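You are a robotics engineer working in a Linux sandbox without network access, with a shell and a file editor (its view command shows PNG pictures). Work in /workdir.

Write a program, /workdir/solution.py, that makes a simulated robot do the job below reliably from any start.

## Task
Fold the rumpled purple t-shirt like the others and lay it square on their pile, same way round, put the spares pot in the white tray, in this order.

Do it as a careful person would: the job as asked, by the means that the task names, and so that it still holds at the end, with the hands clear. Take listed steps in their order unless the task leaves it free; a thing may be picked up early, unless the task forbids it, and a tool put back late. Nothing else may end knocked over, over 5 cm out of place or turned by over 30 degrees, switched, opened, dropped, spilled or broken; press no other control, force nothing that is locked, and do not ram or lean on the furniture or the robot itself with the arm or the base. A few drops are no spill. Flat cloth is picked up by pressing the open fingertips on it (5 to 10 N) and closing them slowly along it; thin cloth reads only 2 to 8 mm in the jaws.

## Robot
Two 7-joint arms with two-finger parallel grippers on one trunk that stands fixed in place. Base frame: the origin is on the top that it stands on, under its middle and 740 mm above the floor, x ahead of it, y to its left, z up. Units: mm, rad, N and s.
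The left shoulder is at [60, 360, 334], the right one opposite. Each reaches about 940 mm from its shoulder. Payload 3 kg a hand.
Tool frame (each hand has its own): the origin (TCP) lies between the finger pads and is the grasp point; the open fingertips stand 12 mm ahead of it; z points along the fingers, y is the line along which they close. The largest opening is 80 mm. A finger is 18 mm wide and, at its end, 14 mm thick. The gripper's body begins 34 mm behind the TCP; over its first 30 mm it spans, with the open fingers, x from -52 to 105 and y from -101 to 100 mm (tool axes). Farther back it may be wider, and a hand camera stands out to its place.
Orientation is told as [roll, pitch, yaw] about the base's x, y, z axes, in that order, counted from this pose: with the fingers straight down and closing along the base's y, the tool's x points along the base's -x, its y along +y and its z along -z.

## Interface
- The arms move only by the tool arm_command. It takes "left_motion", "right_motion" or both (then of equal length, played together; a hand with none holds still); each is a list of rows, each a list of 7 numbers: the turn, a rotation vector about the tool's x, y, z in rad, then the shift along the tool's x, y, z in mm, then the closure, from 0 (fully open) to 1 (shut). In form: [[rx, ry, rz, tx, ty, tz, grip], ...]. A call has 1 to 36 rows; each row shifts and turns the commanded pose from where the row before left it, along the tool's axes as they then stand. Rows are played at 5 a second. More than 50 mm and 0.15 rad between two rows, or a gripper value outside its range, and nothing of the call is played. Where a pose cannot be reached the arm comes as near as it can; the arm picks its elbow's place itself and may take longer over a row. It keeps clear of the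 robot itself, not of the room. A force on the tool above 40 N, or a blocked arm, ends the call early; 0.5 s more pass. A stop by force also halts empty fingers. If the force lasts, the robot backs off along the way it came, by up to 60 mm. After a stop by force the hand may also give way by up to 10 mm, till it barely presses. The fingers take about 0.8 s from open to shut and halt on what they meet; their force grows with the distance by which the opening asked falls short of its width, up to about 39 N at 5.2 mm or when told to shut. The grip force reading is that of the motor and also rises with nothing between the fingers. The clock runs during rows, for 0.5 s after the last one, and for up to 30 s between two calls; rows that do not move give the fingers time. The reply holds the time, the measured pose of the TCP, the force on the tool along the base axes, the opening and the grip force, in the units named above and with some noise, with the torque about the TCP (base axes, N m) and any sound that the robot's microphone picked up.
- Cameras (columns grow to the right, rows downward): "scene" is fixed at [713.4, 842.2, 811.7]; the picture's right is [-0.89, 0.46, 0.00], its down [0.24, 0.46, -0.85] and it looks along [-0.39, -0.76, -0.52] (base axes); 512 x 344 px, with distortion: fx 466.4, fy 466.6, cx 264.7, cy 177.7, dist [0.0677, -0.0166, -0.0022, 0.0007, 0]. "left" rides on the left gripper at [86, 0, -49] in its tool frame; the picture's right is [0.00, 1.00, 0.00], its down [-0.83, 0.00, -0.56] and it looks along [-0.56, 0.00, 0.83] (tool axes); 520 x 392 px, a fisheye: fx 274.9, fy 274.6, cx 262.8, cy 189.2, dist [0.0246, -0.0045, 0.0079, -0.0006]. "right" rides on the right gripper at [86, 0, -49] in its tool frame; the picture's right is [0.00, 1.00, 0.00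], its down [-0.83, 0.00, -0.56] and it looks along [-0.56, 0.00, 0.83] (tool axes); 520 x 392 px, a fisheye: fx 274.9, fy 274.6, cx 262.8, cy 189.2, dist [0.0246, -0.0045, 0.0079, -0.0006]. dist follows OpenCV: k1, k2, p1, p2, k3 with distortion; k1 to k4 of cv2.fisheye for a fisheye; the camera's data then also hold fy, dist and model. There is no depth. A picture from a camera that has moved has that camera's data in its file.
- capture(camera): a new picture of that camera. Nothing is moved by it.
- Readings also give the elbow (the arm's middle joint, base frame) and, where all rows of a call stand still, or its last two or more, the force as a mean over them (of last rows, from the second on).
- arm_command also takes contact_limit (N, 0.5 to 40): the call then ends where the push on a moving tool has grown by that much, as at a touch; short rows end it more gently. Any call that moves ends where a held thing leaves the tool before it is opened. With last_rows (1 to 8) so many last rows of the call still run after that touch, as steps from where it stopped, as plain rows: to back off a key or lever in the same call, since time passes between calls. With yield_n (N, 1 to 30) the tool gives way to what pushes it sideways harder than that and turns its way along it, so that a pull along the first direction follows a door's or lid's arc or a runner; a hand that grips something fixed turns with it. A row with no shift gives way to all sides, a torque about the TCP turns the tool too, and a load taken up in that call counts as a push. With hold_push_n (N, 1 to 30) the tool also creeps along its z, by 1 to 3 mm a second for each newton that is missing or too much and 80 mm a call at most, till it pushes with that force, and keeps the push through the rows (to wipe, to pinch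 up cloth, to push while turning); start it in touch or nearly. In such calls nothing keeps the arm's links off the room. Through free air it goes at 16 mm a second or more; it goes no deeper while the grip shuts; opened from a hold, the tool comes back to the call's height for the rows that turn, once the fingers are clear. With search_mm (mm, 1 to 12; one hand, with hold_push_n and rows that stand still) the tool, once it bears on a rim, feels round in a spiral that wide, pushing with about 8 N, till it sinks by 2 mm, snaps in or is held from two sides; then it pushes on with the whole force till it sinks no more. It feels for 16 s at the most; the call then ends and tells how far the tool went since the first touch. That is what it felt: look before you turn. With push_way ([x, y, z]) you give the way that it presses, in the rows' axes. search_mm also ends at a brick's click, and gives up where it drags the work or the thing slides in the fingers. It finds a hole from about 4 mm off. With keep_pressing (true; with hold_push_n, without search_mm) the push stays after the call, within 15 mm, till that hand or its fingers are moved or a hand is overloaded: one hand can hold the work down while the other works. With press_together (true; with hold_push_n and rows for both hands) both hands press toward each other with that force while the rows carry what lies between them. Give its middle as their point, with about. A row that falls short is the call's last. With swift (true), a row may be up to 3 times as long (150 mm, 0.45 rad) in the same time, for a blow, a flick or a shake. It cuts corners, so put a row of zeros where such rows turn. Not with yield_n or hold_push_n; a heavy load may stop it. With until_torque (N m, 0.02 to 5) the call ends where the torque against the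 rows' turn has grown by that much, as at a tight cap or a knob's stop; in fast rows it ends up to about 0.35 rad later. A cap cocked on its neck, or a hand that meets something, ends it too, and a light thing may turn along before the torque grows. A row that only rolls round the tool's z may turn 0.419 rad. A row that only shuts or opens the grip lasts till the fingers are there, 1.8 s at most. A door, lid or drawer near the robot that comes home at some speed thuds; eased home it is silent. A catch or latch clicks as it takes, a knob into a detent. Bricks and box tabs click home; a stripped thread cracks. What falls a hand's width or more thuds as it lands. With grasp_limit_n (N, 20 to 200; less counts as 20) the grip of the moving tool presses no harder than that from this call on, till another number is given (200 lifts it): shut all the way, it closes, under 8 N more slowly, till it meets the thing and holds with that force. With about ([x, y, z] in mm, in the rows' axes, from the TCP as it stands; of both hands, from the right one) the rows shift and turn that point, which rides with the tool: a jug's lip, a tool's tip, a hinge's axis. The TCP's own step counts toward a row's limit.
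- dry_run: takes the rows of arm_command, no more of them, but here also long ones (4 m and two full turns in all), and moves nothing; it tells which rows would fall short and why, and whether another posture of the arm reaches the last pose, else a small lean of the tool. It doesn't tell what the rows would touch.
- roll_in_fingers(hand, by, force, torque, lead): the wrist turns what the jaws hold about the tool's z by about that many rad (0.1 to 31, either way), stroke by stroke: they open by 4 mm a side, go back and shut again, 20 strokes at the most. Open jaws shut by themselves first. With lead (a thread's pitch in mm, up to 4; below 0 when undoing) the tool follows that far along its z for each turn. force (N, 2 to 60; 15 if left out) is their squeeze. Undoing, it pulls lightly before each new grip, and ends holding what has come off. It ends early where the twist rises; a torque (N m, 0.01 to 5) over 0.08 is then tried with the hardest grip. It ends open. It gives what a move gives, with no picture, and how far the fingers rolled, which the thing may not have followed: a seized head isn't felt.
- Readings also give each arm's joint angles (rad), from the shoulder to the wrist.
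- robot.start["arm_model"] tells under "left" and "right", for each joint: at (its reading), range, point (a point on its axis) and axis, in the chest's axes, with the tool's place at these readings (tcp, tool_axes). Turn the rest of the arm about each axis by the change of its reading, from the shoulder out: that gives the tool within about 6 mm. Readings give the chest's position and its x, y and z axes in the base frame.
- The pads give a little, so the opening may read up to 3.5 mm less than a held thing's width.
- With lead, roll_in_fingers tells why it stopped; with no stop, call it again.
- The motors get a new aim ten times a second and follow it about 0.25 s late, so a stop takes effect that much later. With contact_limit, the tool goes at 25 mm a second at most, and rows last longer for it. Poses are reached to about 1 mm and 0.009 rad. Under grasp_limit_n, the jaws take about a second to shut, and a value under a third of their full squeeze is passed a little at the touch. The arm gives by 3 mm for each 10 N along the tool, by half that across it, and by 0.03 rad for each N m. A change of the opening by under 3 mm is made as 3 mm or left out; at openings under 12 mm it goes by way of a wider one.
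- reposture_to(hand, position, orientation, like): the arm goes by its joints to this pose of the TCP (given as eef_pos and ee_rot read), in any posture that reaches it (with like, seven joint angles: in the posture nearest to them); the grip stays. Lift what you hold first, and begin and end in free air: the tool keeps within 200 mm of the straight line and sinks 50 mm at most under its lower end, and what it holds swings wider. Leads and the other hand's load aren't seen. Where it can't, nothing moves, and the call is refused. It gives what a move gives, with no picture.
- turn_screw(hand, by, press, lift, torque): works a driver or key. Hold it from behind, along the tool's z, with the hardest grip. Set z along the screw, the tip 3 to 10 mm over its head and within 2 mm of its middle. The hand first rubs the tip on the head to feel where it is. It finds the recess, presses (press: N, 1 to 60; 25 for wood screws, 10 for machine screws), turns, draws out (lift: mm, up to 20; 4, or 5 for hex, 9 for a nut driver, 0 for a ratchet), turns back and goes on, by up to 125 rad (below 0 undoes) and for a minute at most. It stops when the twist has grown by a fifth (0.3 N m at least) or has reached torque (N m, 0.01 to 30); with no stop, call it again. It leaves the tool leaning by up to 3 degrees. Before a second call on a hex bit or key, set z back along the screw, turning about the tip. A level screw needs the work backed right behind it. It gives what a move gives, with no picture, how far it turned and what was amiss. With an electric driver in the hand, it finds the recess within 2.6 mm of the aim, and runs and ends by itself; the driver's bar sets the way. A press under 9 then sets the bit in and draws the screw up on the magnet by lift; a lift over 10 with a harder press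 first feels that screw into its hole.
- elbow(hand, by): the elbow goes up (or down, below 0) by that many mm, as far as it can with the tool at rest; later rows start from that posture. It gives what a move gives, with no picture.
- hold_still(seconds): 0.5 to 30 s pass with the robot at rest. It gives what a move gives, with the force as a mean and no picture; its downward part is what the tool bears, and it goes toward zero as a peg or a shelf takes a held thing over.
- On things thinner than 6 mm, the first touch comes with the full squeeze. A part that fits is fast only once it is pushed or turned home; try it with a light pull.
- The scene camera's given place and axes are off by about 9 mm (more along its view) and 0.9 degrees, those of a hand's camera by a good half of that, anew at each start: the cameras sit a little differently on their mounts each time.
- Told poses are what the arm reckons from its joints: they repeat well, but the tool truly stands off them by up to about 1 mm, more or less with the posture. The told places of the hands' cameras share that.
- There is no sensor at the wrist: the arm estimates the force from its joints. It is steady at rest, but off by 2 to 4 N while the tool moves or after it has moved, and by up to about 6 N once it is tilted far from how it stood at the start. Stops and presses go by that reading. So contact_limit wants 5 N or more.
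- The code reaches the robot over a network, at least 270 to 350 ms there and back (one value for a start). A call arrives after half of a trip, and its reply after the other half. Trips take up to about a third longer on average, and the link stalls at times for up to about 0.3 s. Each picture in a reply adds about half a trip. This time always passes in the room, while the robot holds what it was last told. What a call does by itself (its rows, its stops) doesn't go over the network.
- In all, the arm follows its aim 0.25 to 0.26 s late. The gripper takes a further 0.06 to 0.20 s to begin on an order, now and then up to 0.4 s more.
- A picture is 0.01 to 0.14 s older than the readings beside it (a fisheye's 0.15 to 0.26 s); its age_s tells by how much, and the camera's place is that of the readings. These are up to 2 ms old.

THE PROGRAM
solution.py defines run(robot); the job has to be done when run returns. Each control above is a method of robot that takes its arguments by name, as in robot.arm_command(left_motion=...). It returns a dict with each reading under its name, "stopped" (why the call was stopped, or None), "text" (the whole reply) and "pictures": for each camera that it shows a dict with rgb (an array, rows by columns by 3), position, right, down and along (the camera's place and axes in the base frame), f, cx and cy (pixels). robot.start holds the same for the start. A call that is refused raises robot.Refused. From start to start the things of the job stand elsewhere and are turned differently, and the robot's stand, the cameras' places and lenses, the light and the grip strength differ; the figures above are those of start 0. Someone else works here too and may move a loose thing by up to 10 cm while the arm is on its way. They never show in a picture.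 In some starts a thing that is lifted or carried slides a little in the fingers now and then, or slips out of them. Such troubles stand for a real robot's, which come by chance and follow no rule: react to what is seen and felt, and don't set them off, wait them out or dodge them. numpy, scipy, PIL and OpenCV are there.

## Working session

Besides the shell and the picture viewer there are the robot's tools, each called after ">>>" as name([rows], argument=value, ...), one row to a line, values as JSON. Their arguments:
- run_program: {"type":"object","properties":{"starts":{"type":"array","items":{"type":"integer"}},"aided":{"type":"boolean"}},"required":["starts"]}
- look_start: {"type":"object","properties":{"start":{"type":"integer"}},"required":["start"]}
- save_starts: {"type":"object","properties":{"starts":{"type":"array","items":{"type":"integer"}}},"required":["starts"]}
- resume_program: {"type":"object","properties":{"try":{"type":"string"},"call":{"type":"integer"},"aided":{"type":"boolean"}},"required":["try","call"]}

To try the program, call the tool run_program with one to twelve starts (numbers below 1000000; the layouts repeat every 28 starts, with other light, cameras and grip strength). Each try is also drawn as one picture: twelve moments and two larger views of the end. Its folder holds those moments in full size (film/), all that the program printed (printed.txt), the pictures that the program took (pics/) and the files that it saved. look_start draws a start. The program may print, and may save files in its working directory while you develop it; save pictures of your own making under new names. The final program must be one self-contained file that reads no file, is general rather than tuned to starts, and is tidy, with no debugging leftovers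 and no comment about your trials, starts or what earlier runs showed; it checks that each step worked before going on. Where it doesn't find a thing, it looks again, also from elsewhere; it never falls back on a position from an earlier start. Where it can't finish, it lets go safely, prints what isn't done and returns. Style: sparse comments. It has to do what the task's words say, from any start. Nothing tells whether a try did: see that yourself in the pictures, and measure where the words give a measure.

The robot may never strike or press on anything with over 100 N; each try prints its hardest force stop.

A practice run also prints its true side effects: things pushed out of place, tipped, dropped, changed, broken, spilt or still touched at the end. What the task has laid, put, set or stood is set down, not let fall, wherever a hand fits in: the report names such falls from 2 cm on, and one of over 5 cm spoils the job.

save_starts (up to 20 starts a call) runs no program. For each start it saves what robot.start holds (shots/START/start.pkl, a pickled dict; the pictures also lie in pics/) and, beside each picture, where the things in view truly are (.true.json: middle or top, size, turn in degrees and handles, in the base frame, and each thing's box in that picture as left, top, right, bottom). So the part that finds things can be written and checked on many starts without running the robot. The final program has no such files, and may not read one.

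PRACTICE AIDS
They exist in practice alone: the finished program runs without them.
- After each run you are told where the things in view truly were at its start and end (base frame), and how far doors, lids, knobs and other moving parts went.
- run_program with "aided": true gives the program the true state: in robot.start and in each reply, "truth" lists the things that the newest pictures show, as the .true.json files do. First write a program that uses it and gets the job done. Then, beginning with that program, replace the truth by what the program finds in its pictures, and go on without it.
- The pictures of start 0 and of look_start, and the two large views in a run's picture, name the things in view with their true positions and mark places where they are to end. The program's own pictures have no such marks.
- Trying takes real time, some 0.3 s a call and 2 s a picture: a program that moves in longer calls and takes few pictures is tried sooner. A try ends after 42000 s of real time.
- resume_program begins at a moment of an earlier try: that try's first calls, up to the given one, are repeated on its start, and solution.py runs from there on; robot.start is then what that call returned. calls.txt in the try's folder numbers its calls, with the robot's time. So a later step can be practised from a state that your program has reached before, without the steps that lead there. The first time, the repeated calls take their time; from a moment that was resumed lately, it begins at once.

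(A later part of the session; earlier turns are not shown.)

View /tmp/a.png

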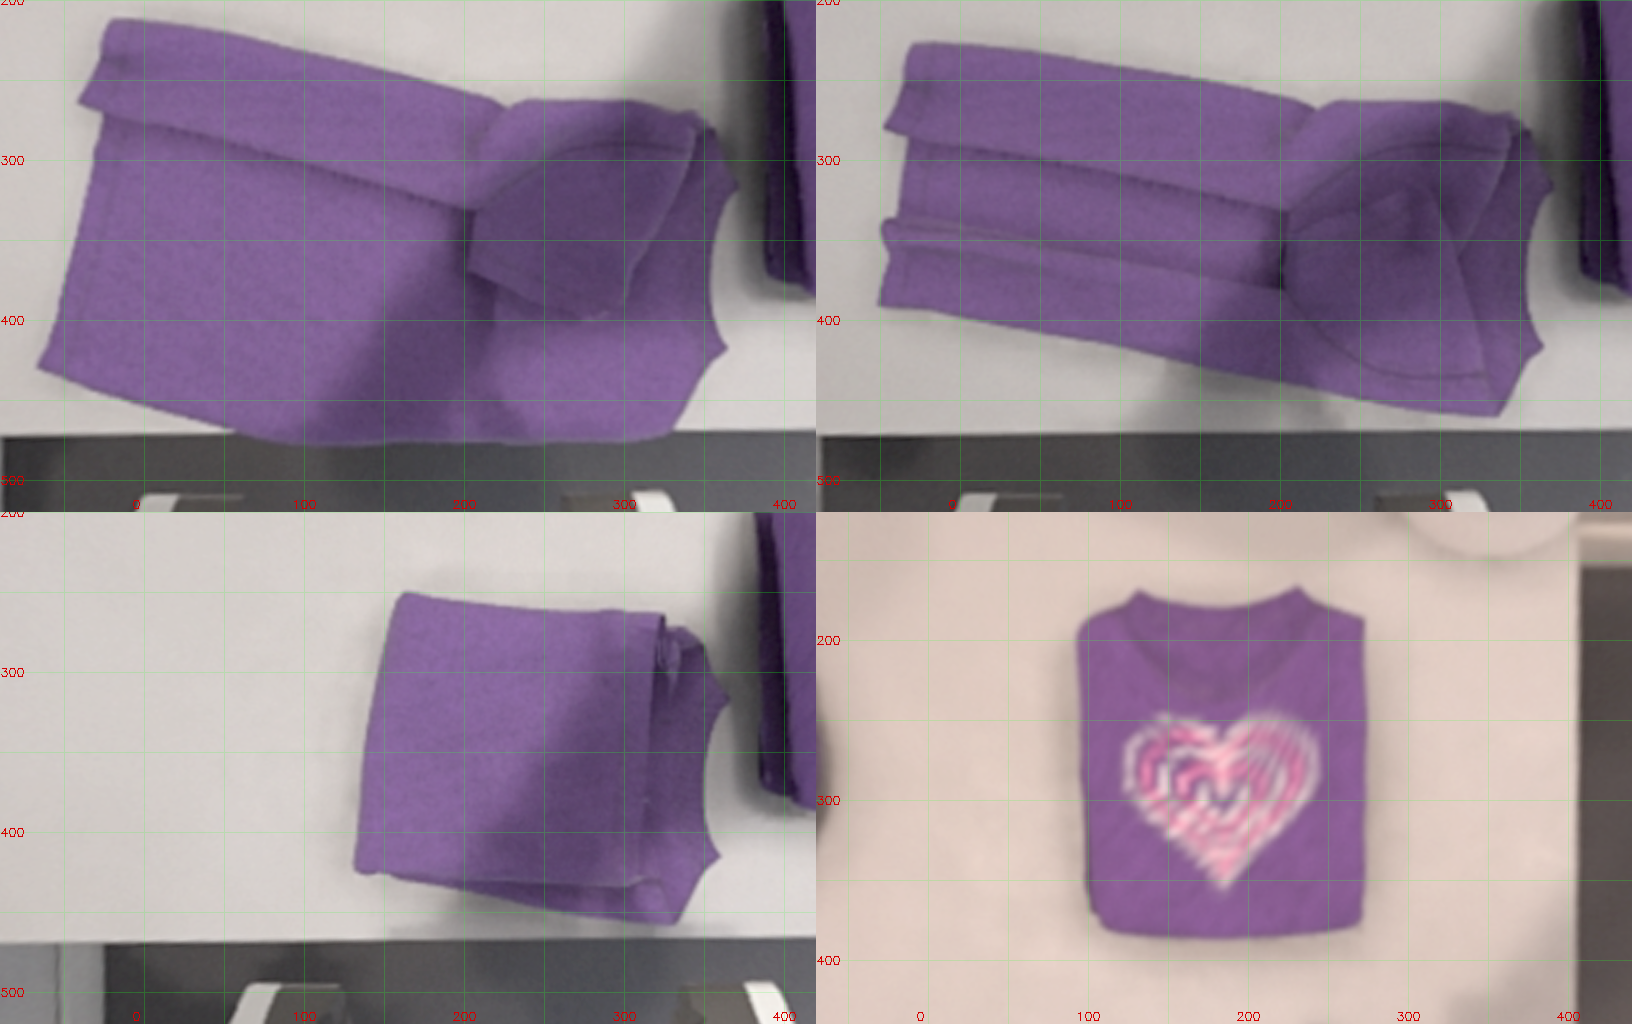

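```bash
cd /workdir/dev; ls; cat lib0.py cam.py vis.py
```

```text
cal.py
cal2.py
cam.py
e1.py
e10.py
e11.py
e12.py
e13.py
e14.py
e2.py
e3.py
e4.py
e5.py
e6.py
e7.py
e8.py
e9.py
fake.py
fk.py
hangview.py
kin.py
last.sh
lib0.py
mont.py
vis.py
vz.py
import time
import numpy as np
import cv2
from scipy.spatial.transform import Rotation as Rot

R0 = np.diag([-1.0, 1.0, -1.0])
CAM_POS = np.array([86.0, 0.0, -49.0])
CAM_TILT = np.arctan2(0.56, 0.83)
HANDS = ("left", "right")


def orient(roll=0.0, pitch=0.0, yaw=0.0):
    return Rot.from_euler("xyz", [roll, pitch, yaw]).as_matrix() @ R0


def tool(yaw=0.0, pitch=0.0, roll=0.0):
    """Degrees: turn about the vertical first, then lean the wrist to +x (pitch) and to -y (roll)."""
    return Rot.from_euler("zyx", [yaw, pitch, roll], degrees=True).as_matrix() @ R0


def euler(R):
    return Rot.from_matrix(R @ R0).as_euler("xyz")


class Rig:
    def __init__(self, robot):
        self.robot = robot
        self.last = robot.start
        self.grip = {h: 0.0 if self.last[h + "_width"] > 40 else 1.0 for h in HANDS}
        self.cmd = {h: self.pose(h) for h in HANDS}

    def pose(self, h):
        return np.array(self.last[h + "_eef_pos"], float), orient(*self.last[h + "_ee_rot"])

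    def rows(self, h, path):
        p, R = self.cmd[h]
        out = []
        for i, (q, Q, g) in enumerate(path):
            if np.linalg.norm(q - p) < 0.3 and i < len(path) - 1:
                q = q + Q[:, 0] * (0.3 if i % 2 else -0.3)
            out.append([*map(float, Rot.from_matrix(R.T @ Q).as_rotvec()), *map(float, R.T @ (q - p)), float(g)])
            p, R = q, Q
        return out

    def line(self, h, q=None, Q=None, g=None, n=None, step=45.0, turn=0.13):
        p, R = self.cmd[h]
        q = p if q is None else np.array(q, float)
        Q = R if Q is None else Q
        g = self.grip[h] if g is None else g
        w = Rot.from_matrix(R.T @ Q).as_rotvec()
        need = max(1, int(np.ceil(max(np.linalg.norm(q - p) / step, np.linalg.norm(w) / turn))))
        n = max(n or 0, need)
        return [(p + (q - p) * i / n, R @ Rot.from_rotvec(w * i / n).as_matrix(), self.grip[h] + (g - self.grip[h]) * i / n) for i in range(1, n + 1)]

    def play(self, paths, **kw):
        n = max(len(p) for p in paths.values())
        paths = {h: p + [p[-1]] * (n - len(p)) for h, p in paths.items()}
        for i in range(0, n, 36):
            part = {h: p[i:i + 36] for h, p in paths.items()}
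            t = time.time()
            self.last = r = self.robot.arm_command(**{h + "_motion": self.rows(h, p) for h, p in part.items()}, **kw)
            for h, p in part.items():
                self.cmd[h] = p[-1][:2]
                self.grip[h] = p[-1][2]
                off = np.linalg.norm(self.pose(h)[0] - p[-1][0])
                log(f"  {h} n={len(p)} t={r['clock']} real={time.time()-t:.1f} pos={r[h+'_eef_pos']} rot={r[h+'_ee_rot']} F={r[h+'_force']} w={r[h+'_width']} q={np.round(r[h+'_joint angles'],1).tolist()} el={np.round(r[h+'_elbow']).tolist()} off={off:.1f} stop={r['stopped']}")
                if r["stopped"] or off > 5:
                    log("   TEXT", [l for l in r["text"].split("\n") if "joints allow" not in l and not l.startswith(("left_", "right_", "chest", "clock"))])
                    self.cmd[h] = self.pose(h)
                    if (r["stopped"] and "contact_limit" not in kw) or "out of reach" in r["text"]:
                        raise RuntimeError("stopped")
            if r["stopped"]:
                break
        return r

    def move(self, h, q=None, Q=None, g=None, n=None, step=45.0, **kw):
        return self.play({h: self.line(h, q, Q, g, n, step)}, **kw)

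    def move2(self, goals, n=None, step=45.0, **kw):
        n = max(len(self.line(h, *a, n=n, step=step)) for h, a in goals.items())
        return self.play({h: self.line(h, *a, n=n, step=step) for h, a in goals.items()}, **kw)

    def look_pose(self, cam, tilt=0.0, yaw=0.0):
        Q = orient(0, CAM_TILT - tilt, yaw)
        return np.array(cam, float) - Q @ CAM_POS, Q

    def shot(self, cam):
        t = time.time()
        r = self.robot.capture(camera=cam)
        log(f"  capture {cam} real={time.time()-t:.1f}")
        for x in r.get("truth", []):
            if x["name"] == "purple t-shirt":
                self.truth = x
                log("      ", x["own_corners"], "neck", x["neck"], "open", x["lies_open"], "top", x["top_z"])
        return r["pictures"][cam]


def log(*a):
    with open("log.txt", "a") as f:
        print(*a, file=f)


d2r = np.radians


def chain(g, h, way):
    """way: list of (pos, rot, grip, n); returns the path without playing it."""
    keep = g.cmd[h], g.grip[h]
    out = []
    for w in way:
        out += g.line(h, *w)
        g.cmd[h], g.grip[h] = out[-1][:2], out[-1][2]
    g.cmd[h], g.grip[h] = keep
    return out


def chain2(g, ways, step=45.0):
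    keep = dict(g.cmd), dict(g.grip)
    out = {h: [] for h in HANDS}
    for w in ways:
        a = {h: (tuple(w.get(h, ())) + (None,) * 3)[:3] for h in HANDS}
        n = max(len(g.line(h, *a[h], n=w.get("n"), step=step)) for h in HANDS)
        for h in HANDS:
            out[h] += g.line(h, *a[h], n=n, step=step)
            g.cmd[h], g.grip[h] = out[h][-1][:2], out[h][-1][2]
    g.cmd, g.grip = keep
    return out


def aim(fingers, camera):
    z = np.array(fingers, float) / np.linalg.norm(fingers)
    x = np.array(camera, float) - z * (z @ camera)
    x /= np.linalg.norm(x)
    return np.stack([x, np.cross(z, x), z], 1)


def spun(Q, deg):
    return Q @ Rot.from_euler("z", deg, degrees=True).as_matrix()


def run(robot):
    try:
        main(robot)
    except Exception:
        import traceback
        log(traceback.format_exc()[-500:])


def pinch(g, goals, z=12.3):
    ways = [{h: ([*p, 40],) for h, p in goals.items()}, {**{h: ([*p, 21],) for h, p in goals.items()}, "n": 2}, {**{h: ([*p, z],) for h, p in goals.items()}, "n": 3}, {**{h: (None, None, 1.0) for h in goals}, "n": 2}]
    paths = chain2(g, ways)
    g.play({h: paths[h] for h in goals})


def settle(g, h, p, Q):
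    s = 1 if h == "left" else -1
    w = np.asarray(p) - 210 * Q[:, 2]
    q1 = -s * np.arctan2(w[1] - 360 * s, w[0] - 60)
    yaw = np.arctan2(-Q[0, 1], Q[1, 1])
    if s * yaw > 1.8:
        yaw -= s * 2 * np.pi
    t = time.time()
    g.last = r = g.robot.reposture_to(hand=h, position=[float(v) for v in p], orientation=[float(v) for v in euler(Q)], like=[float(q1), 0.0, 0.0, 2.1, 0.0, 1.3, float(q1 + s * yaw)])
    g.cmd[h] = np.array(p, float), Q
    log(f"  settle {h} t={r['clock']} real={time.time()-t:.1f} pos={r[h+'_eef_pos']} q={np.round(r[h+'_joint angles'],1).tolist()}")


def side(az, lean):
    return Rot.from_euler("z", az, degrees=True).as_matrix() @ tool(90, 0, lean)


def project(pic, P):
    P = np.asarray(P, float)
    d = P - np.asarray(pic["position"])
    x, y, z = d @ np.asarray(pic["right"]), d @ np.asarray(pic["down"]), d @ np.asarray(pic["along"])
    k = np.asarray(pic["dist"], float)
    if pic["model"] == "fisheye":
        r = np.hypot(x, y) + 1e-9
        t = np.arctan2(r, z)
        s = t * (1 + k[0] * t**2 + k[1] * t**4 + k[2] * t**6 + k[3] * t**8) / r
        a, b = x * s, y * s
    else:
        x, y = x / np.maximum(z, 1e-6), y / np.maximum(z, 1e-6)
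        r2 = np.minimum(x * x + y * y, 2.0)
        s = 1 + k[0] * r2 + k[1] * r2**2 + k[4] * r2**3
        a = x * s + 2 * k[2] * x * y + k[3] * (r2 + 2 * x * x)
        b = y * s + k[2] * (r2 + 2 * y * y) + 2 * k[3] * x * y
    return np.stack([a * pic["f"] + pic["cx"], b * pic["fy"] + pic["cy"]], -1)


def rays(pic, uv):
    uv = np.asarray(uv, float)
    a, b = (uv[..., 0] - pic["cx"]) / pic["f"], (uv[..., 1] - pic["cy"]) / pic["fy"]
    k = np.asarray(pic["dist"], float)
    if pic["model"] == "fisheye":
        r = np.hypot(a, b) + 1e-9
        t = r.copy()
        for _ in range(8):
            t = r / (1 + k[0] * t**2 + k[1] * t**4 + k[2] * t**6 + k[3] * t**8)
        v = np.stack([a / r * np.sin(t), b / r * np.sin(t), np.cos(t)], -1)
    else:
        x, y = a, b
        for _ in range(8):
            r2 = x * x + y * y
            s = 1 + k[0] * r2 + k[1] * r2**2 + k[4] * r2**3
            x, y = (a - 2 * k[2] * x * y - k[3] * (r2 + 2 * x * x)) / s, (b - k[2] * (r2 + 2 * y * y) - 2 * k[3] * x * y) / s
        v = np.stack([x, y, np.ones_like(x)], -1)
        v /= np.linalg.norm(v, axis=-1, keepdims=True)
    return v @ np.array([pic["right"], pic["down"], pic["along"]], float)


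def on_plane(pic, uv, z):
    d = rays(pic, uv)
    o = np.asarray(pic["position"], float)
    return o + d * ((z - o[2]) / d[..., 2])[..., None]


GRID_X, GRID_Y = np.arange(-60.0, 640.0), np.arange(-860.0, 740.0)


def tints(pic):
    """Blue and red against green (log ratios), with the light's colour taken out."""
    im = cv2.GaussianBlur(np.asarray(pic["rgb"], np.float32), (0, 0), 0.7) + 4
    r, g, b = np.moveaxis(np.log(im), 2, 0)
    u, v = b - g, r - g
    pale = (im.mean(2) > 80) & (im.max(2) < 250) & (np.abs(u) < 0.25) & (np.abs(v) < 0.3)
    if pale.sum() > 500:
        u, v = u - np.median(u[pale]), v - np.median(v[pale])
    return u, v


def purple(pic):
    u, v = tints(pic)
    return np.minimum(u, 1.8 * v)


def from_above(pic, image, z):
    X, Y = np.meshgrid(GRID_X, GRID_Y, indexing="ij")
    uv = project(pic, np.stack([X, Y, np.full_like(X, z)], -1)).astype(np.float32)
    return cv2.remap(image, uv[..., 0], uv[..., 1], cv2.INTER_LINEAR)


def outline(mask):
    """Outline of the largest patch of a mask on the table grid, as x, y."""
    cs = cv2.findContours(mask.astype(np.uint8), cv2.RETR_EXTERNAL, cv2.CHAIN_APPROX_NONE)[0]
    c = max(cs, key=cv2.contourArea)[:, 0]
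    return np.stack([GRID_X[c[:, 1]], GRID_Y[c[:, 0]]], 1)


def cloth_outline(pic, y_max, z=4.0):
    return outline((from_above(pic, purple(pic), z) > 0.24) & (GRID_Y < y_max))


def farthest(pts, d):
    return pts[np.argmax(pts @ np.asarray(d, float))]


def unit(v):
    return np.asarray(v, float) / np.linalg.norm(v)
```

```bash
cd /workdir/dev; cat e9.py; echo -------; cat e12.py; echo ------; cat e13.py
```

```text
def side(az, lean):
    return Rot.from_euler("z", az, degrees=True).as_matrix() @ tool(90, 0, lean)


def down(p, z=12.3):
    return [([*p, 40],), ([*p, 21], None, None, 2), ([*p, z], None, None, 3)]


def pinch(g, goals, z=12.3):
    ways = [{h: ([*p, 40],) for h, p in goals.items()}, {**{h: ([*p, 21],) for h, p in goals.items()}, "n": 2}, {**{h: ([*p, z],) for h, p in goals.items()}, "n": 3}, {**{h: (None, None, 1.0) for h in goals}, "n": 4}]
    paths = chain2(g, ways)
    g.play({h: paths[h] for h in goals})


def stage1(g, robot):
    t = [x for x in robot.start["truth"] if x["name"] == "purple t-shirt"][0]
    c, s = np.array(t["centre"][:2]), np.array(t["own_corners"][3][:2])
    a = np.arctan2(*(s - c)[::-1]) - np.arctan2(-123, 4)
    p = s + np.array([[np.cos(a), -np.sin(a)], [np.sin(a), np.cos(a)]]) @ [10, 7]
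    B = c[1] < -60
    if g.cmd["right"][0][0] < 250:
        g.move("right", [400, -680, 350], tool(0, 10))
    g.play(chain2(g, [{"right": ([540, -420, 320], tool(20, 15))}, {"right": ([560, -330, 280], tool(90, 20, 30)), "left": ([*p, 120], tool(-90 + np.degrees(a)), 0.4)}]))
    pinch(g, {"left": p})
    g.play(chain2(g, [{"left": ([*p, 150],)}, {"left": ([390, 40, 660], tool(-90, 0, -30)), "right": ([520, -230, 210], side(25, 56))}]))
    g.shot("right")
    p = np.array(g.truth["own_corners"][1]) + [0, 0, 16]
    g.move("right", p + [0, -90, 0], tool(90, 0, 90))
    g.shot("right")
    p = np.array(g.truth["own_corners"][1]) + [0, 0, 16]
    g.play({"right": chain(g, "right", [(p, None, None, 3), (None, None, 1.0, 2)])})
    D = np.linalg.norm(g.cmd["left"][0] - g.cmd["right"][0]) - 8
    ways = []
    m0 = (g.cmd["left"][0] + g.cmd["right"][0]) / 2
    yr = -140 if B else -100
    A = d2r(75)
    m1 = np.array([430, yr + D / 2 * np.sin(A), 330 + D / 2 * np.cos(A)])
    for s in np.linspace(0, 1, 5)[1:]:
        m = m0 + (m1 - m0) * s
        e = np.array([0, np.sin(A * s), np.cos(A * s)]) * D / 2
        ways.append({"left": (m + e, tool(-90, 30 * s, -30 * (1 - s))), "right": (m - e, tool(90, 30 * s, 90 * (1 - s)))})
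    g.play(chain2(g, ways))
    sh = lambda h, d: g.cmd[h][0] + d
    g.play(chain2(g, [{h: (sh(h, [0, 0, -60]),) for h in HANDS}, {h: (sh(h, [-150, 0, -190]),) for h in HANDS},
                      {"right": ([220, yr, 80], tool(90, 25)), "left": ([230, yr + 220, 130], tool(-90, 30))}], step=40))
    g.play({"left": chain(g, "left", [(None, None, 0.4, 1), (sh("left", [60, 0, 100]),), g.look_pose([370, yr + 190, 420]) + (0.4,)])})
    g.shot("left")
    q = np.array(g.truth["own_corners"][2])[:2]
    q = q + 12 * unit(np.array(g.truth["centre"])[:2] - q)
    g.move("left", [*q, 100], tool(-90))
    pinch(g, {"left": q})
    return q, B


def run(robot):
    g = Rig(robot)
    k = VAR[int(round([x for x in robot.start["truth"] if x["name"] == "purple t-shirt"][0]["centre"][0]))]
    log("variant", k)
    q, B = stage1(g, robot)
    ymax = 385
    yl = 305; yr = yl - 322
    def both(xl, zl, xr, zr, tl=30, tr=20):
        return {"left": ([xl, yl, zl], tool(-90, tl)), "right": ([xr, yr, zr], tool(90, tr))}
    xr = k["xr"]
    g.play(chain2(g, [{"left": ([*q, 120],)}, both(450, 560, 450, 453), both(560, 540, 570, 433), both(560, 227, 575, 120)]))
    g.play(chain2(g, [both(242, 227, xr, 120), both(238, 135, xr - 45, 32, 30, 15)], step=35))
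    g.shot("scene")
    f = k["flap"]
    g.play(chain2(g, [both(290, 125, xr - 40 + f * 0.4, 34, 25, 15), both(345, 80, xr - 40 + f * 0.8, 30, 25, 15), both(380, 27, xr - 40 + f, 22, 15, 15)], step=25))
    look = g.look_pose([360, 165, 430])
    g.play(chain2(g, [{"left": (None, None, 0.6), "right": (None, None, 0.6), "n": 2}, {h: (g.cmd[h][0] + [10, 0, 90],) for h in HANDS},
                      {"left": look + (0.4,), "right": ([450, -250, 250], tool(90, 10), 0.4)}]))
    o = cloth_outline(g.shot("left"), ymax)
    # haul the sleeve in
    s = farthest(o[np.abs(o[:, 0] - 452) < 1], [0, 1]) - [0, 8]
    over = -g.truth["own_corners"][3][2] + 20
    log("shoulder", s, "over", over)
    g.move("left", [*s, 90], tool(k["yaw"]))
    pinch(g, {"left": s})
    e = s - [over + 45, 0]
    g.play({"left": chain(g, "left", [([*(s - [15, 0]), 55],), ([*e, 45], tool(k["yaw"], 15)), ([*e, 30],), (None, None, 0.6, 2), ([*e, 120],), look + (0.4,)])})
    o = cloth_outline(g.shot("left"), ymax)
    T = g.truth
    tip, hem, neck = (np.array(v[:2]) for v in (T["own_corners"][3], T["own_corners"][0], T["neck"]))
    log("tip", tip, "hem", hem)
    g.play(chain2(g, [{"left": ([*(tip - [12, 6]), 90], tool(-90)), "right": ([*(hem + [-8, 12]), 90], tool(90))}]))


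VAR = {279: dict(xr=262, flap=35, yaw=0), 244: dict(xr=262, flap=50, yaw=0), 270: dict(xr=290, flap=35, yaw=0), 197: dict(xr=290, flap=50, yaw=-30), 214: dict(xr=310, flap=35, yaw=-30), 305: dict(xr=275, flap=42, yaw=-30)}
-------


def far_flap(g):
    T = g.truth
    tip, hem, neck = (np.array(v) for v in (T["own_corners"][3], T["own_corners"][0], T["neck"]))
    d = (neck - hem)[:2]
    a = np.arctan2(d[1], d[0]) - np.arctan2(140, 411)
    U = np.array([np.cos(a), np.sin(a)]); V = np.array([U[1], -U[0]])
    at = lambda u, v: neck[:2] + u * U + v * V
    f = unit([-0.6, -0.8, 0])
    Q = aim(f, [0, 0, 1])
    P = tip + [0, 0, 14]
    hp = hem[:2] + 14 * U - 8 * V
    g.play(chain2(g, [{"left": ([600, 330, 200], tool(40, 20), 0.0), "right": ([*hp, 90], tool(90))}, {"left": ([600, 380, 0], aim([-.5, -.7, -.4], [0, 0, 1]))}, {"left": (P - 110 * f, Q)}]))
    g.play({"left": chain(g, "left", [(P + 3 * f, None, None, 5), (None, None, 1.0, 1)])})
    pinch(g, {"right": hp})
    L = -P[2] - 12
    u = (np.array([475 - P[2], P[1]]) - neck[:2]) @ U - 8
    arc = lambda deg, dy: [474 + L * np.sin(d2r(deg)), P[1] + dy, -L * np.cos(d2r(deg))]
    F = aim([-.31, -.85, -.42], [0, 0, 1]); u += 7
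    e = at(u, -2); r = at(-397, 66); fl = at(u, 98); fr = at(-397, 100)
    ways = [{"left": (arc(40, 0), spun(Q, 25))},
            {"left": (arc(85, 0), spun(aim([-.5, -.85, -.1], [0, 0, 1]), 65))},
            {"left": (arc(130, 3), spun(aim([-.3, -.9, -.3], [0, 0, 1]), 110)), "right": ([*(hp - 3 * V), 24],)},
            {"left": (np.array(arc(170, 14)) + [0, 0, 10], spun(F, 155)), "right": ([*(hp - 15 * V), 34],)},
            {"left": ([*fl, 122], spun(F, 180)), "right": ([*fr, 40],)},
            {"left": ([*(fl + e) / 2, 112], spun(F, 198)), "right": ([*(fr + r) / 2, 37], tool(90, -5))},
            {"left": ([*e, 82], spun(F, 215)), "right": ([*r, 28], tool(90, -10))}]
    g.play(chain2(g, ways, step=35))
    g.shot("left")
    g.play(chain2(g, [{"left": (None, None, 0.5), "right": (None, None, 0.4), "n": 1}, {"left": (g.cmd["left"][0] - 50 * F[:, 2],), "right": (g.cmd["right"][0] + [-15, 0, 70],)},
                      {"left": ([440, 300, 220], spun(F, 170), 0.4), "right": ([400, -180, 200], tool(40, 10), 0.4)}]))
    settle(g, "left", *g.look_pose([360, 165, 430]))


def leaning(V, lean, tip=0.0):
    V3 = np.array([*V, 0.0])
    return Rot.from_rotvec(np.cross([0, 0, 1], V3) * d2r(lean)).as_matrix() @ aim([0, 0, -1], V3)


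def half(g):
    o = cloth_outline(g.shot("left"), 385, 8)
    neck = np.array(g.truth["neck"][:2])
    low = o[o[:, 1] < o[:, 1].min() + 60]
    U = unit(neck - (low.max(0) + low.min(0)) / 2); V = np.array([U[1], -U[0]])
    at = lambda u, v=0: neck + u * U + v * V
    uv = np.stack([(o - neck) @ U, (o - neck) @ V], 1)
    uh = uv[np.abs(uv[:, 1]) < 10, 0].min()
    end = uv[(uv[:, 0] < uh + 50), 1]
    vs = {"right": end.min() + 22, "left": end.max() - 22}
    log("hem u", uh, "v", vs)
    Qs = {"right": leaning(-V, 8), "left": leaning(V, 32)}
    g.move("left", [500, 130, 200], tool(-90, 20))
    g.play(chain2(g, [{"left": ([*at(uh + 6, vs["left"] + 130), 120], Qs["left"]), "right": ([*at(uh - 2, vs["right"]), 90], Qs["right"])}, {h: ([*at(uh - 2, vs[h]), 70], Qs[h], 0.55) for h in HANDS}]))
    pinch(g, {h: at(uh - 2, vs[h]) for h in HANDS}, 14.5)
    def both(u, z):
        return {h: ([*at(u, vs[h]), z],) for h in HANDS}
    g.play(chain2(g, [both(uh + 25, 55), both(uh + 90, 110), both(uh + 190, 135)]))
    g.shot("left"); g.shot("right")
    g.play(chain2(g, [both(-120, 100), both(-62, 48), {h: (None, None, 0.3) for h in HANDS} | {"n": 1}, both(-45, 120), {"right": ([330, 50, 220],), "left": ([480, 320, 200],)}, {"right": ([450, -50, 220], tool(20, 10)), "left": (None, tool(-140, 20))}]))
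    settle(g, "right", [560, 20, 170], side(35, 56))
    settle(g, "left", *g.look_pose([360, 230, 400]))
    o = cloth_outline(g.shot("left"), 385, 12)
    return neck, U, V, o


def main(robot):
    g = Rig(robot)
    g.grip = {h: 0.4 for h in HANDS}
    g.shot("left")
    far_flap(g)
    neck, U, V, o = half(g)
    yaw = np.degrees(np.arctan2(-U[0], U[1]))
    uv = np.stack([(o - neck) @ U, (o - neck) @ V], 1)
    uf = uv[np.abs(uv[:, 1]) < 40, 0].min()
    near = uv[uv[:, 0] < uf + 50]
    vm = (near[:, 1].min() + near[:, 1].max()) / 2
    log("fold u", uf, "vm", vm, "width", np.ptp(near[:, 1]))
    p = neck + (uf + 14) * U + vm * V
    g.move("left", [*p, 80], tool(yaw), 0.2)
    g.play({"left": chain(g, "left", [([*p, 45],), ([*p, 14], None, None, 6), (None, None, 1.0, 2)])})
    g.play({"left": chain(g, "left", [([*(p + 15 * U), 70],), ([*(p + 70 * U), 180], tool(yaw, 10)), ([*(p + 100 * U + [40, 0]), 310], tool(yaw, 20))])})
    g.shot("right")
    g.play({"left": chain(g, "left", [([400, 485, 320], tool(-90, 35)), ([250, 490, 300], tool(-90, 55)), ([175, 490, 275], tool(-90, 65))])})
    g.shot("right")
    g.play({"left": chain(g, "left", [([175, 490, 250],), ([215, 487, 225], tool(-90, 60)), ([290, 485, 160], tool(-90, 55)), ([345, 485, 105], tool(-90, 50)), ([372, 485, 68], tool(-90, 50))])})
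    g.shot("right")
    g.play({"left": chain(g, "left", [(None, None, 0.55, 1), ([420, 485, 110],), ([440, 485, 200], tool(-70, 35)), g.look_pose([350, 485, 400])])})
    g.shot("left"); g.shot("right")
------


def leaning(V, lean):
    V3 = np.array([*V, 0.0])
    return Rot.from_rotvec(np.cross([0, 0, 1], V3) * d2r(lean)).as_matrix() @ aim([0, 0, -1], V3)


def pair(c, yaw, half, z, leanL, leanR, pitch):
    c = np.asarray(c, float)
    U = np.array([np.cos(d2r(yaw)), np.sin(d2r(yaw))]); V = np.array([U[1], -U[0]])
    P = Rot.from_rotvec(np.cross([0, 0, 1], [*U, 0]) * d2r(pitch)).as_matrix()
    return {"left": ([*(c - half * V), z], P @ leaning(-V, leanL)), "right": ([*(c + half * V), z], P @ leaning(V, leanR))}


def main(robot):
    g = Rig(robot)
    g.grip = {h: 0.3 for h in HANDS}
    o = cloth_outline(g.shot("left"), 385, 12)
    neck = np.array(g.truth["neck"][:2])
    U = unit([np.cos(d2r(81.5)), np.sin(d2r(81.5))]); V = np.array([U[1], -U[0]])
    uv = np.stack([(o - neck) @ U, (o - neck) @ V], 1)
    uf = uv[np.abs(uv[:, 1]) < 70, 0].min()
    near = uv[uv[:, 0] < uf + 50]
    vm = (near[:, 1].min() + near[:, 1].max()) / 2
    H = np.ptp(near[:, 1]) / 2 - 20
    log("fold u", uf, "vm", vm, "width", np.ptp(near[:, 1]))
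    c = neck + (uf + 10) * U + vm * V
    yaw = 81.5
    w = pair(c, yaw, H, 90, -7, 35, 0)
    settle(g, "right", w["right"][0] + np.array([110, -110, 60]), w["right"][1])
    g.move("left", *w["left"], 0.3)
    g.play(chain2(g, [{h: (*w[h], 0.3) for h in HANDS}]))
    pinch(g, {h: np.array(w[h][0][:2]) for h in HANDS}, 14.5)
    g.play(chain2(g, [pair(c + 8 * U, yaw, H, 50, -7, 35, 0), pair(c + 50 * U + [20, 0], 75, H, 150, -7, 35, 0), pair([400, 220], 55, H, 280, -3, 35, 5), pair([400, 260], 15, H, 315, 0, 38, 20)]))
    g.shot("scene")
    g.play(chain2(g, [pair([330, 400], 0, H, 315, 0, 40, 35), pair([250, 485], 0, H, 305, 0, 40, 50), pair([175, 485], 0, H, 280, 0, 38, 60)]))
    g.shot("scene"); g.shot("left"); g.shot("right")
    g.play(chain2(g, [pair([175, 485], 0, H, 255, 0, 38, 60), pair([215, 485], 0, H, 230, 0, 38, 55), pair([290, 485], 0, H, 165, 0, 40, 45), pair([345, 485], 0, H, 110, 0, 40, 38), pair([375, 485], 0, H, 72, 0, 40, 35)]))
    g.shot("scene"); g.shot("left"); g.shot("right")
    g.play(chain2(g, [{h: (None, None, 0.55) for h in HANDS} | {"n": 1}, pair([410, 485], 0, H, 115, 0, 45, 35), {"right": ([430, 200, 220],), "left": ([440, 520, 220], tool(-70, 35))}]))
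    settle(g, "right", [560, 20, 170], side(35, 56))
    settle(g, "left", *g.look_pose([350, 485, 400]))
    g.shot("left"); g.shot("right"); g.shot("scene")
```

```bash
cd /workdir/dev; cat e14.py; echo -------; cat cal.py; echo ------; cat cal2.py; echo -----; cat /tmp/t6.py
```

```text
def main(robot):
    import json
    g = Rig(robot)
    out = {}
    if g.cmd["right"][0][0] < 250:
        g.move("right", [400, -680, 350], tool(0, 10))
    for L, R in [(g.look_pose([370, 200, 470], -0.1), g.look_pose([370, -300, 480], -0.1)),
                 (([470, 330, 330], tool(-80, 25, 10)), ([480, -300, 330], tool(80, 25, -5))),
                 (([500, 250, 300], tool(-165, 5)), ([500, -260, 300], tool(165, 5))),
                 (([440, 250, 180], tool(-140, 10)), ([440, -260, 180], tool(140, 10))),
                 (([420, 250, 200], tool(-70, 25)), ([440, -260, 200], tool(70, 25)))]:
        g.move2({"left": L, "right": R})
        for c in HANDS:
            for t in robot.capture(camera=c)["truth"]:
                out[t["name"] + str(t.get("centre", [0, 0, 0])[2])] = t
    json.dump(out, open("truth.json", "w"))
-------
import sys,glob,json,time; sys.path.insert(0,'/workdir/dev')
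from vz import *
from scipy.spatial.transform import Rotation as Rot
from scipy.optimize import least_squares
exec(open('/workdir/dev/vis.py').read())
STARTS=(0,2,4,7,14,16,20,21,22,23,25,27)
def views(s,h): return [load(f) for f in sorted(glob.glob(f'/workdir/runs/021_start{s}/pics/*_{h}.png'))[1:]]
def truth(s): return {t['name']:t for t in json.load(open(f'/workdir/runs/021_start{s}/truth.json')).values()}
def remount(pic,x):
    A=np.array([pic['right'],pic['down'],pic['along']],float)
    B=Rot.from_rotvec(x[3:6]).as_matrix()@A
    return {**pic,'position':np.array(pic['position'])+x[:3]@A,'right':B[0],'down':B[1],'along':B[2]}
def pot_pixel(pic):
    u,v=tints(pic)
    near=cv2.blur((np.minimum(u,1.8*v)>0.24).astype(np.float32)*(u>v),(31,31))
    m=cv2.morphologyEx(((v>0.25)&(v>u+0.12)&(u>0.03)&(near<0.08)).astype(np.uint8),cv2.MORPH_CLOSE,np.ones((5,5)))
    best=None
    for c in cv2.findContours(m,cv2.RETR_EXTERNAL,cv2.CHAIN_APPROX_NONE)[0]:
        M=cv2.moments(cv2.convexHull(c))
        if M['m00']<20: continue
        uv=np.array([M['m10'],M['m01']])/M['m00']
        d=np.linalg.norm(on_plane(pic,uv,17)-pic['position'])
        size=np.sqrt(M['m00'])*d/pic['f']
        if 28<size<52 and rays(pic,uv)[2]<0: best=uv,size
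    return best
def sift_pairs(V):
    sift=cv2.SIFT_create(contrastThreshold=0.01); F=[]
    for p in V:
        gr=cv2.cvtColor(p['rgb'],cv2.COLOR_RGB2GRAY)
        top=from_above(p,gr,25)
        ok=np.ones(gr.shape,np.uint8); ok[245:,:190]=0; ok[245:,330:]=0; ok[345:]=0
        m=cv2.erode(from_above(p,ok,25),np.ones((15,15)))
        k,d=sift.detectAndCompute(top,m)
        P=np.array([[GRID_X[0]+q.pt[1],GRID_Y[0]+q.pt[0],25] for q in k]); F.append((P,project(p,P),d))
    out=[]
    for i in range(len(V)):
        for j in range(i):
            D=np.linalg.norm(F[i][0][:,None]-F[j][0],axis=2)<45
            a,b=F[i][2],F[j][2]; S=np.sqrt(np.maximum(0,(a*a).sum(1)[:,None]+(b*b).sum(1)-2*a@b.T))+1e3*~D
            k=S.argmin(1); n=np.arange(len(k)); good=(S.argmin(0)[k]==n)&(S[n,k]<200)
            out.append((i,j,F[i][1][good],F[j][1][k[good]]))
    return out
def fit_sift(V):
    prs=sift_pairs(V)
    def res(x):
        W=[remount(p,x) for p in V]; r=[x[:3]/5,x[3:]/0.009]
        for i,j,a,b in prs:
            n=np.cross(rays(W[i],a),rays(W[j],b)); r.append(n@(W[i]['position']-W[j]['position'])/np.linalg.norm(n,axis=1)/1.5)
        return np.concatenate(r)
    x=np.zeros(6)
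    for fs in (4,1.5): x=least_squares(res,x,loss='cauchy',f_scale=fs,x_scale=[5]*3+[.009]*3).x
    r=res(x)[6:]
    return x,len(r),int((np.abs(r)<1).sum())
if __name__=='__main__':
  for use in ([0,1,2],[0,1,2,3,4]):
    E0=[];E1=[]
    for s in STARTS:
        c=np.array(truth(s)['spares pot']['centre'],float)
        for h in ('left','right'):
            V=views(s,h); t=time.time(); x,n,k=fit_sift([V[i] for i in use]); t=time.time()-t
            e0=[];e1=[]
            for p in V:
                b=pot_pixel(p)
                if b:
                    for e,q in ((e0,p),(e1,remount(p,x))):
                        d=rays(q,b[0]); w=c-q['position']; e.append(np.linalg.norm(w-d*(d@w)))
            E0+=e0;E1+=e1
            if len(use)==3: print(s,h,n,k,'%.1fs'%t,x[:3].round(1),np.degrees(x[3:]).round(2),np.round(e0,1),np.round(e1,1))
    print(use,np.median(E0),np.median(E1),np.percentile(E0,90),np.percentile(E1,90))
------
from cal import *
def heart_pixel(pic):
    m=(purple(pic)>0.24).astype(np.uint8)
    u,v=tints(pic); m=((purple(pic)>0.3)&(u>v+0.12)).astype(np.float32)
    top=from_above(pic,m,40)>0.5
    holes=cv2.morphologyEx((~top).astype(np.uint8),cv2.MORPH_CLOSE,np.ones((11,11)))
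    n,lab,st,c=cv2.connectedComponentsWithStats(holes)
    for i in range(1,n):
        if 5000<st[i,4]<11000 and max(st[i,2:4])<140:
            P=np.array([GRID_X[0]+c[i,1],GRID_Y[0]+c[i,0],40]); return project(pic,P),st[i,2:]
def edge_pixels(pic):
    gr=cv2.GaussianBlur(from_above(pic,np.log(pic['rgb'].astype(np.float32).mean(2)+8),0),(0,0),1.5)
    ok=np.ones(pic['rgb'].shape[:2],np.float32); ok[245:,:190]=0; ok[245:,330:]=0; ok[345:]=0
    ok=from_above(pic,ok,0)>0.99
    d=(gr[:-6]-gr[6:])*(ok[:-6]&ok[6:])*(GRID_X[3:-3,None]>380)
    js=np.flatnonzero((np.abs(GRID_Y-pic['position'][1])<350)&(GRID_Y%10==0))
    i=d[:,js].argmax(0); good=d[i,js]>0.35
    P=np.stack([GRID_X[i+3],GRID_Y[js],0*i],1)[good]
    if len(P)<10: return None
    P=P[np.abs(P[:,0]-np.median(P[:,0]))<10]
    if len(P)<10: return None
    return project(pic,P)
def fit(V,use_edge=True):
    obs=[(pot_pixel(p),heart_pixel(p),edge_pixels(p) if p['position'][0]<480 and use_edge else None) for p in V]
    def miss(p,uv,P):
        d=rays(p,uv); w=P-p['position']; return (w-d*(d@w))/(1+np.linalg.norm(w)/400)
    def res(x):
        r=[x[:3]/4,x[3:6]/0.007,[(x[10]-40)/4]]
        for p,(a,b,e) in zip(V,obs):
            p=remount(p,x)
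            if a: r.append(miss(p,a[0],np.r_[x[6:8],17]))
            if b: r.append(miss(p,b[0],x[8:11]))
            if e is not None: r.append((on_plane(p,e,0)[:,0]-x[11])/np.sqrt(len(e)/2))
        return np.concatenate(r)
    x=np.r_[np.zeros(6),150,-200,280,300,40,470.]
    x=least_squares(res,x,x_scale=[5]*3+[.009]*3+[50]*6).x
    x=least_squares(res,x,loss='soft_l1',f_scale=1.5,x_scale=[5]*3+[.009]*3+[50]*6).x
    return x,''.join('pP'[a is not None]+'hH'[b is not None]+'eE'[e is not None]+' ' for a,b,e in obs),np.abs(res(x)).max()
if __name__=='__main__':
  for use in ([0,1,2],[0,1,2,3,4]):
    E0=[];E1=[];H=[]
    for s in STARTS:
        c=np.array(truth(s)['spares pot']['centre'],float)
        for h in ('left','right'):
            V=views(s,h); t=time.time(); x,n,k=fit([V[i] for i in use]); t=time.time()-t
            e0=[];e1=[]
            for p in V:
                b=pot_pixel(p)
                if b:
                    for e,q in ((e0,p),(e1,remount(p,x))):
                        d=rays(q,b[0]); w=c-q['position']; e.append(np.linalg.norm(w-d*(d@w)))
            E0+=e0;E1+=e1
            if len(use)==3: print(s,h,n,'%.1f %.1fs'%(k,t),x[:3].round(1),np.degrees(x[3:6]).round(2),x[8:].round(1),np.round(e0,1),np.round(e1,1))
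    print(use,np.median(E0),np.median(E1),np.percentile(E0,90),np.percentile(E1,90))
-----
import sys; sys.path.insert(0,'/workdir/dev')
from fake import *
import kin,os,glob
os.chdir('/tmp')
exec(open('/workdir/dev/lib0.py').read()); exec(open('/workdir/dev/vis.py').read())
S=np.array([60,-360,334.])
HAND=np.array([[0,-75,-60,27],[0,-35,-60,27],[0,35,-60,27],[0,75,-60,27],[0,-45,-8,14],[0,45,-8,14],[-36,0,-55,18],[88,0,-50,20],[0,0,-130,46],[0,0,-210,52]],float)
def room(p,Q):
    c=p+HAND[:,:3]@Q.T; r=HAND[:,3]
    post=np.hypot(c[:,0],c[:,1])-r-np.where(c[:,2]<130,62,22)
    base=np.hypot(*(c-S)[:,:2].T)-r-np.where(c[:,2]<45,90,70)
    J=c[-1]; e=S+[0,0,320]+0.3*(J-S)*[1,1,0]-J; e=unit(e-Q[:,2]*(e@Q[:,2]))
    return post.min(),base.min(),np.linalg.norm(J+88*e-S)-212
L={}
for n in range(28):
    T={}
    for f in glob.glob(f'/workdir/shots/{n}/pics/*.true.json'):
        for t in json.load(open(f))['things']: T[t['name']]=t
    L[n]=T['spares pot']['centre'][:2],T.get('order tray',{}).get('top',[178,-149])[:2]
lam=float(sys.argv[1])
for n,(pot,tray) in L.items():
    out=[]
    for xy,z in ((pot,25),(tray,29)):
        p=np.array([*xy,z],float); best=None
        for az in range(-90,91,5):
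            Q=orient(0,d2r(lam),d2r(az)); m=room(p,Q); s=min(*m,50)-0.1*abs(az)
            if best is None or s>best[0]: best=s,az,m,Q
        q1=np.arctan2(*(p-210*best[3][:,2]-S)[1::-1])
        q,e,er=ik('right',p,best[3],[q1,0.2,0,2.7,0,1,q1-d2r(best[1])])
        out.append('%s az %d %s q %s e%.0f'%(xy,best[1],np.round(best[2]).astype(int),q[:5].round(1),e))
    print(n,' | '.join(out))
```

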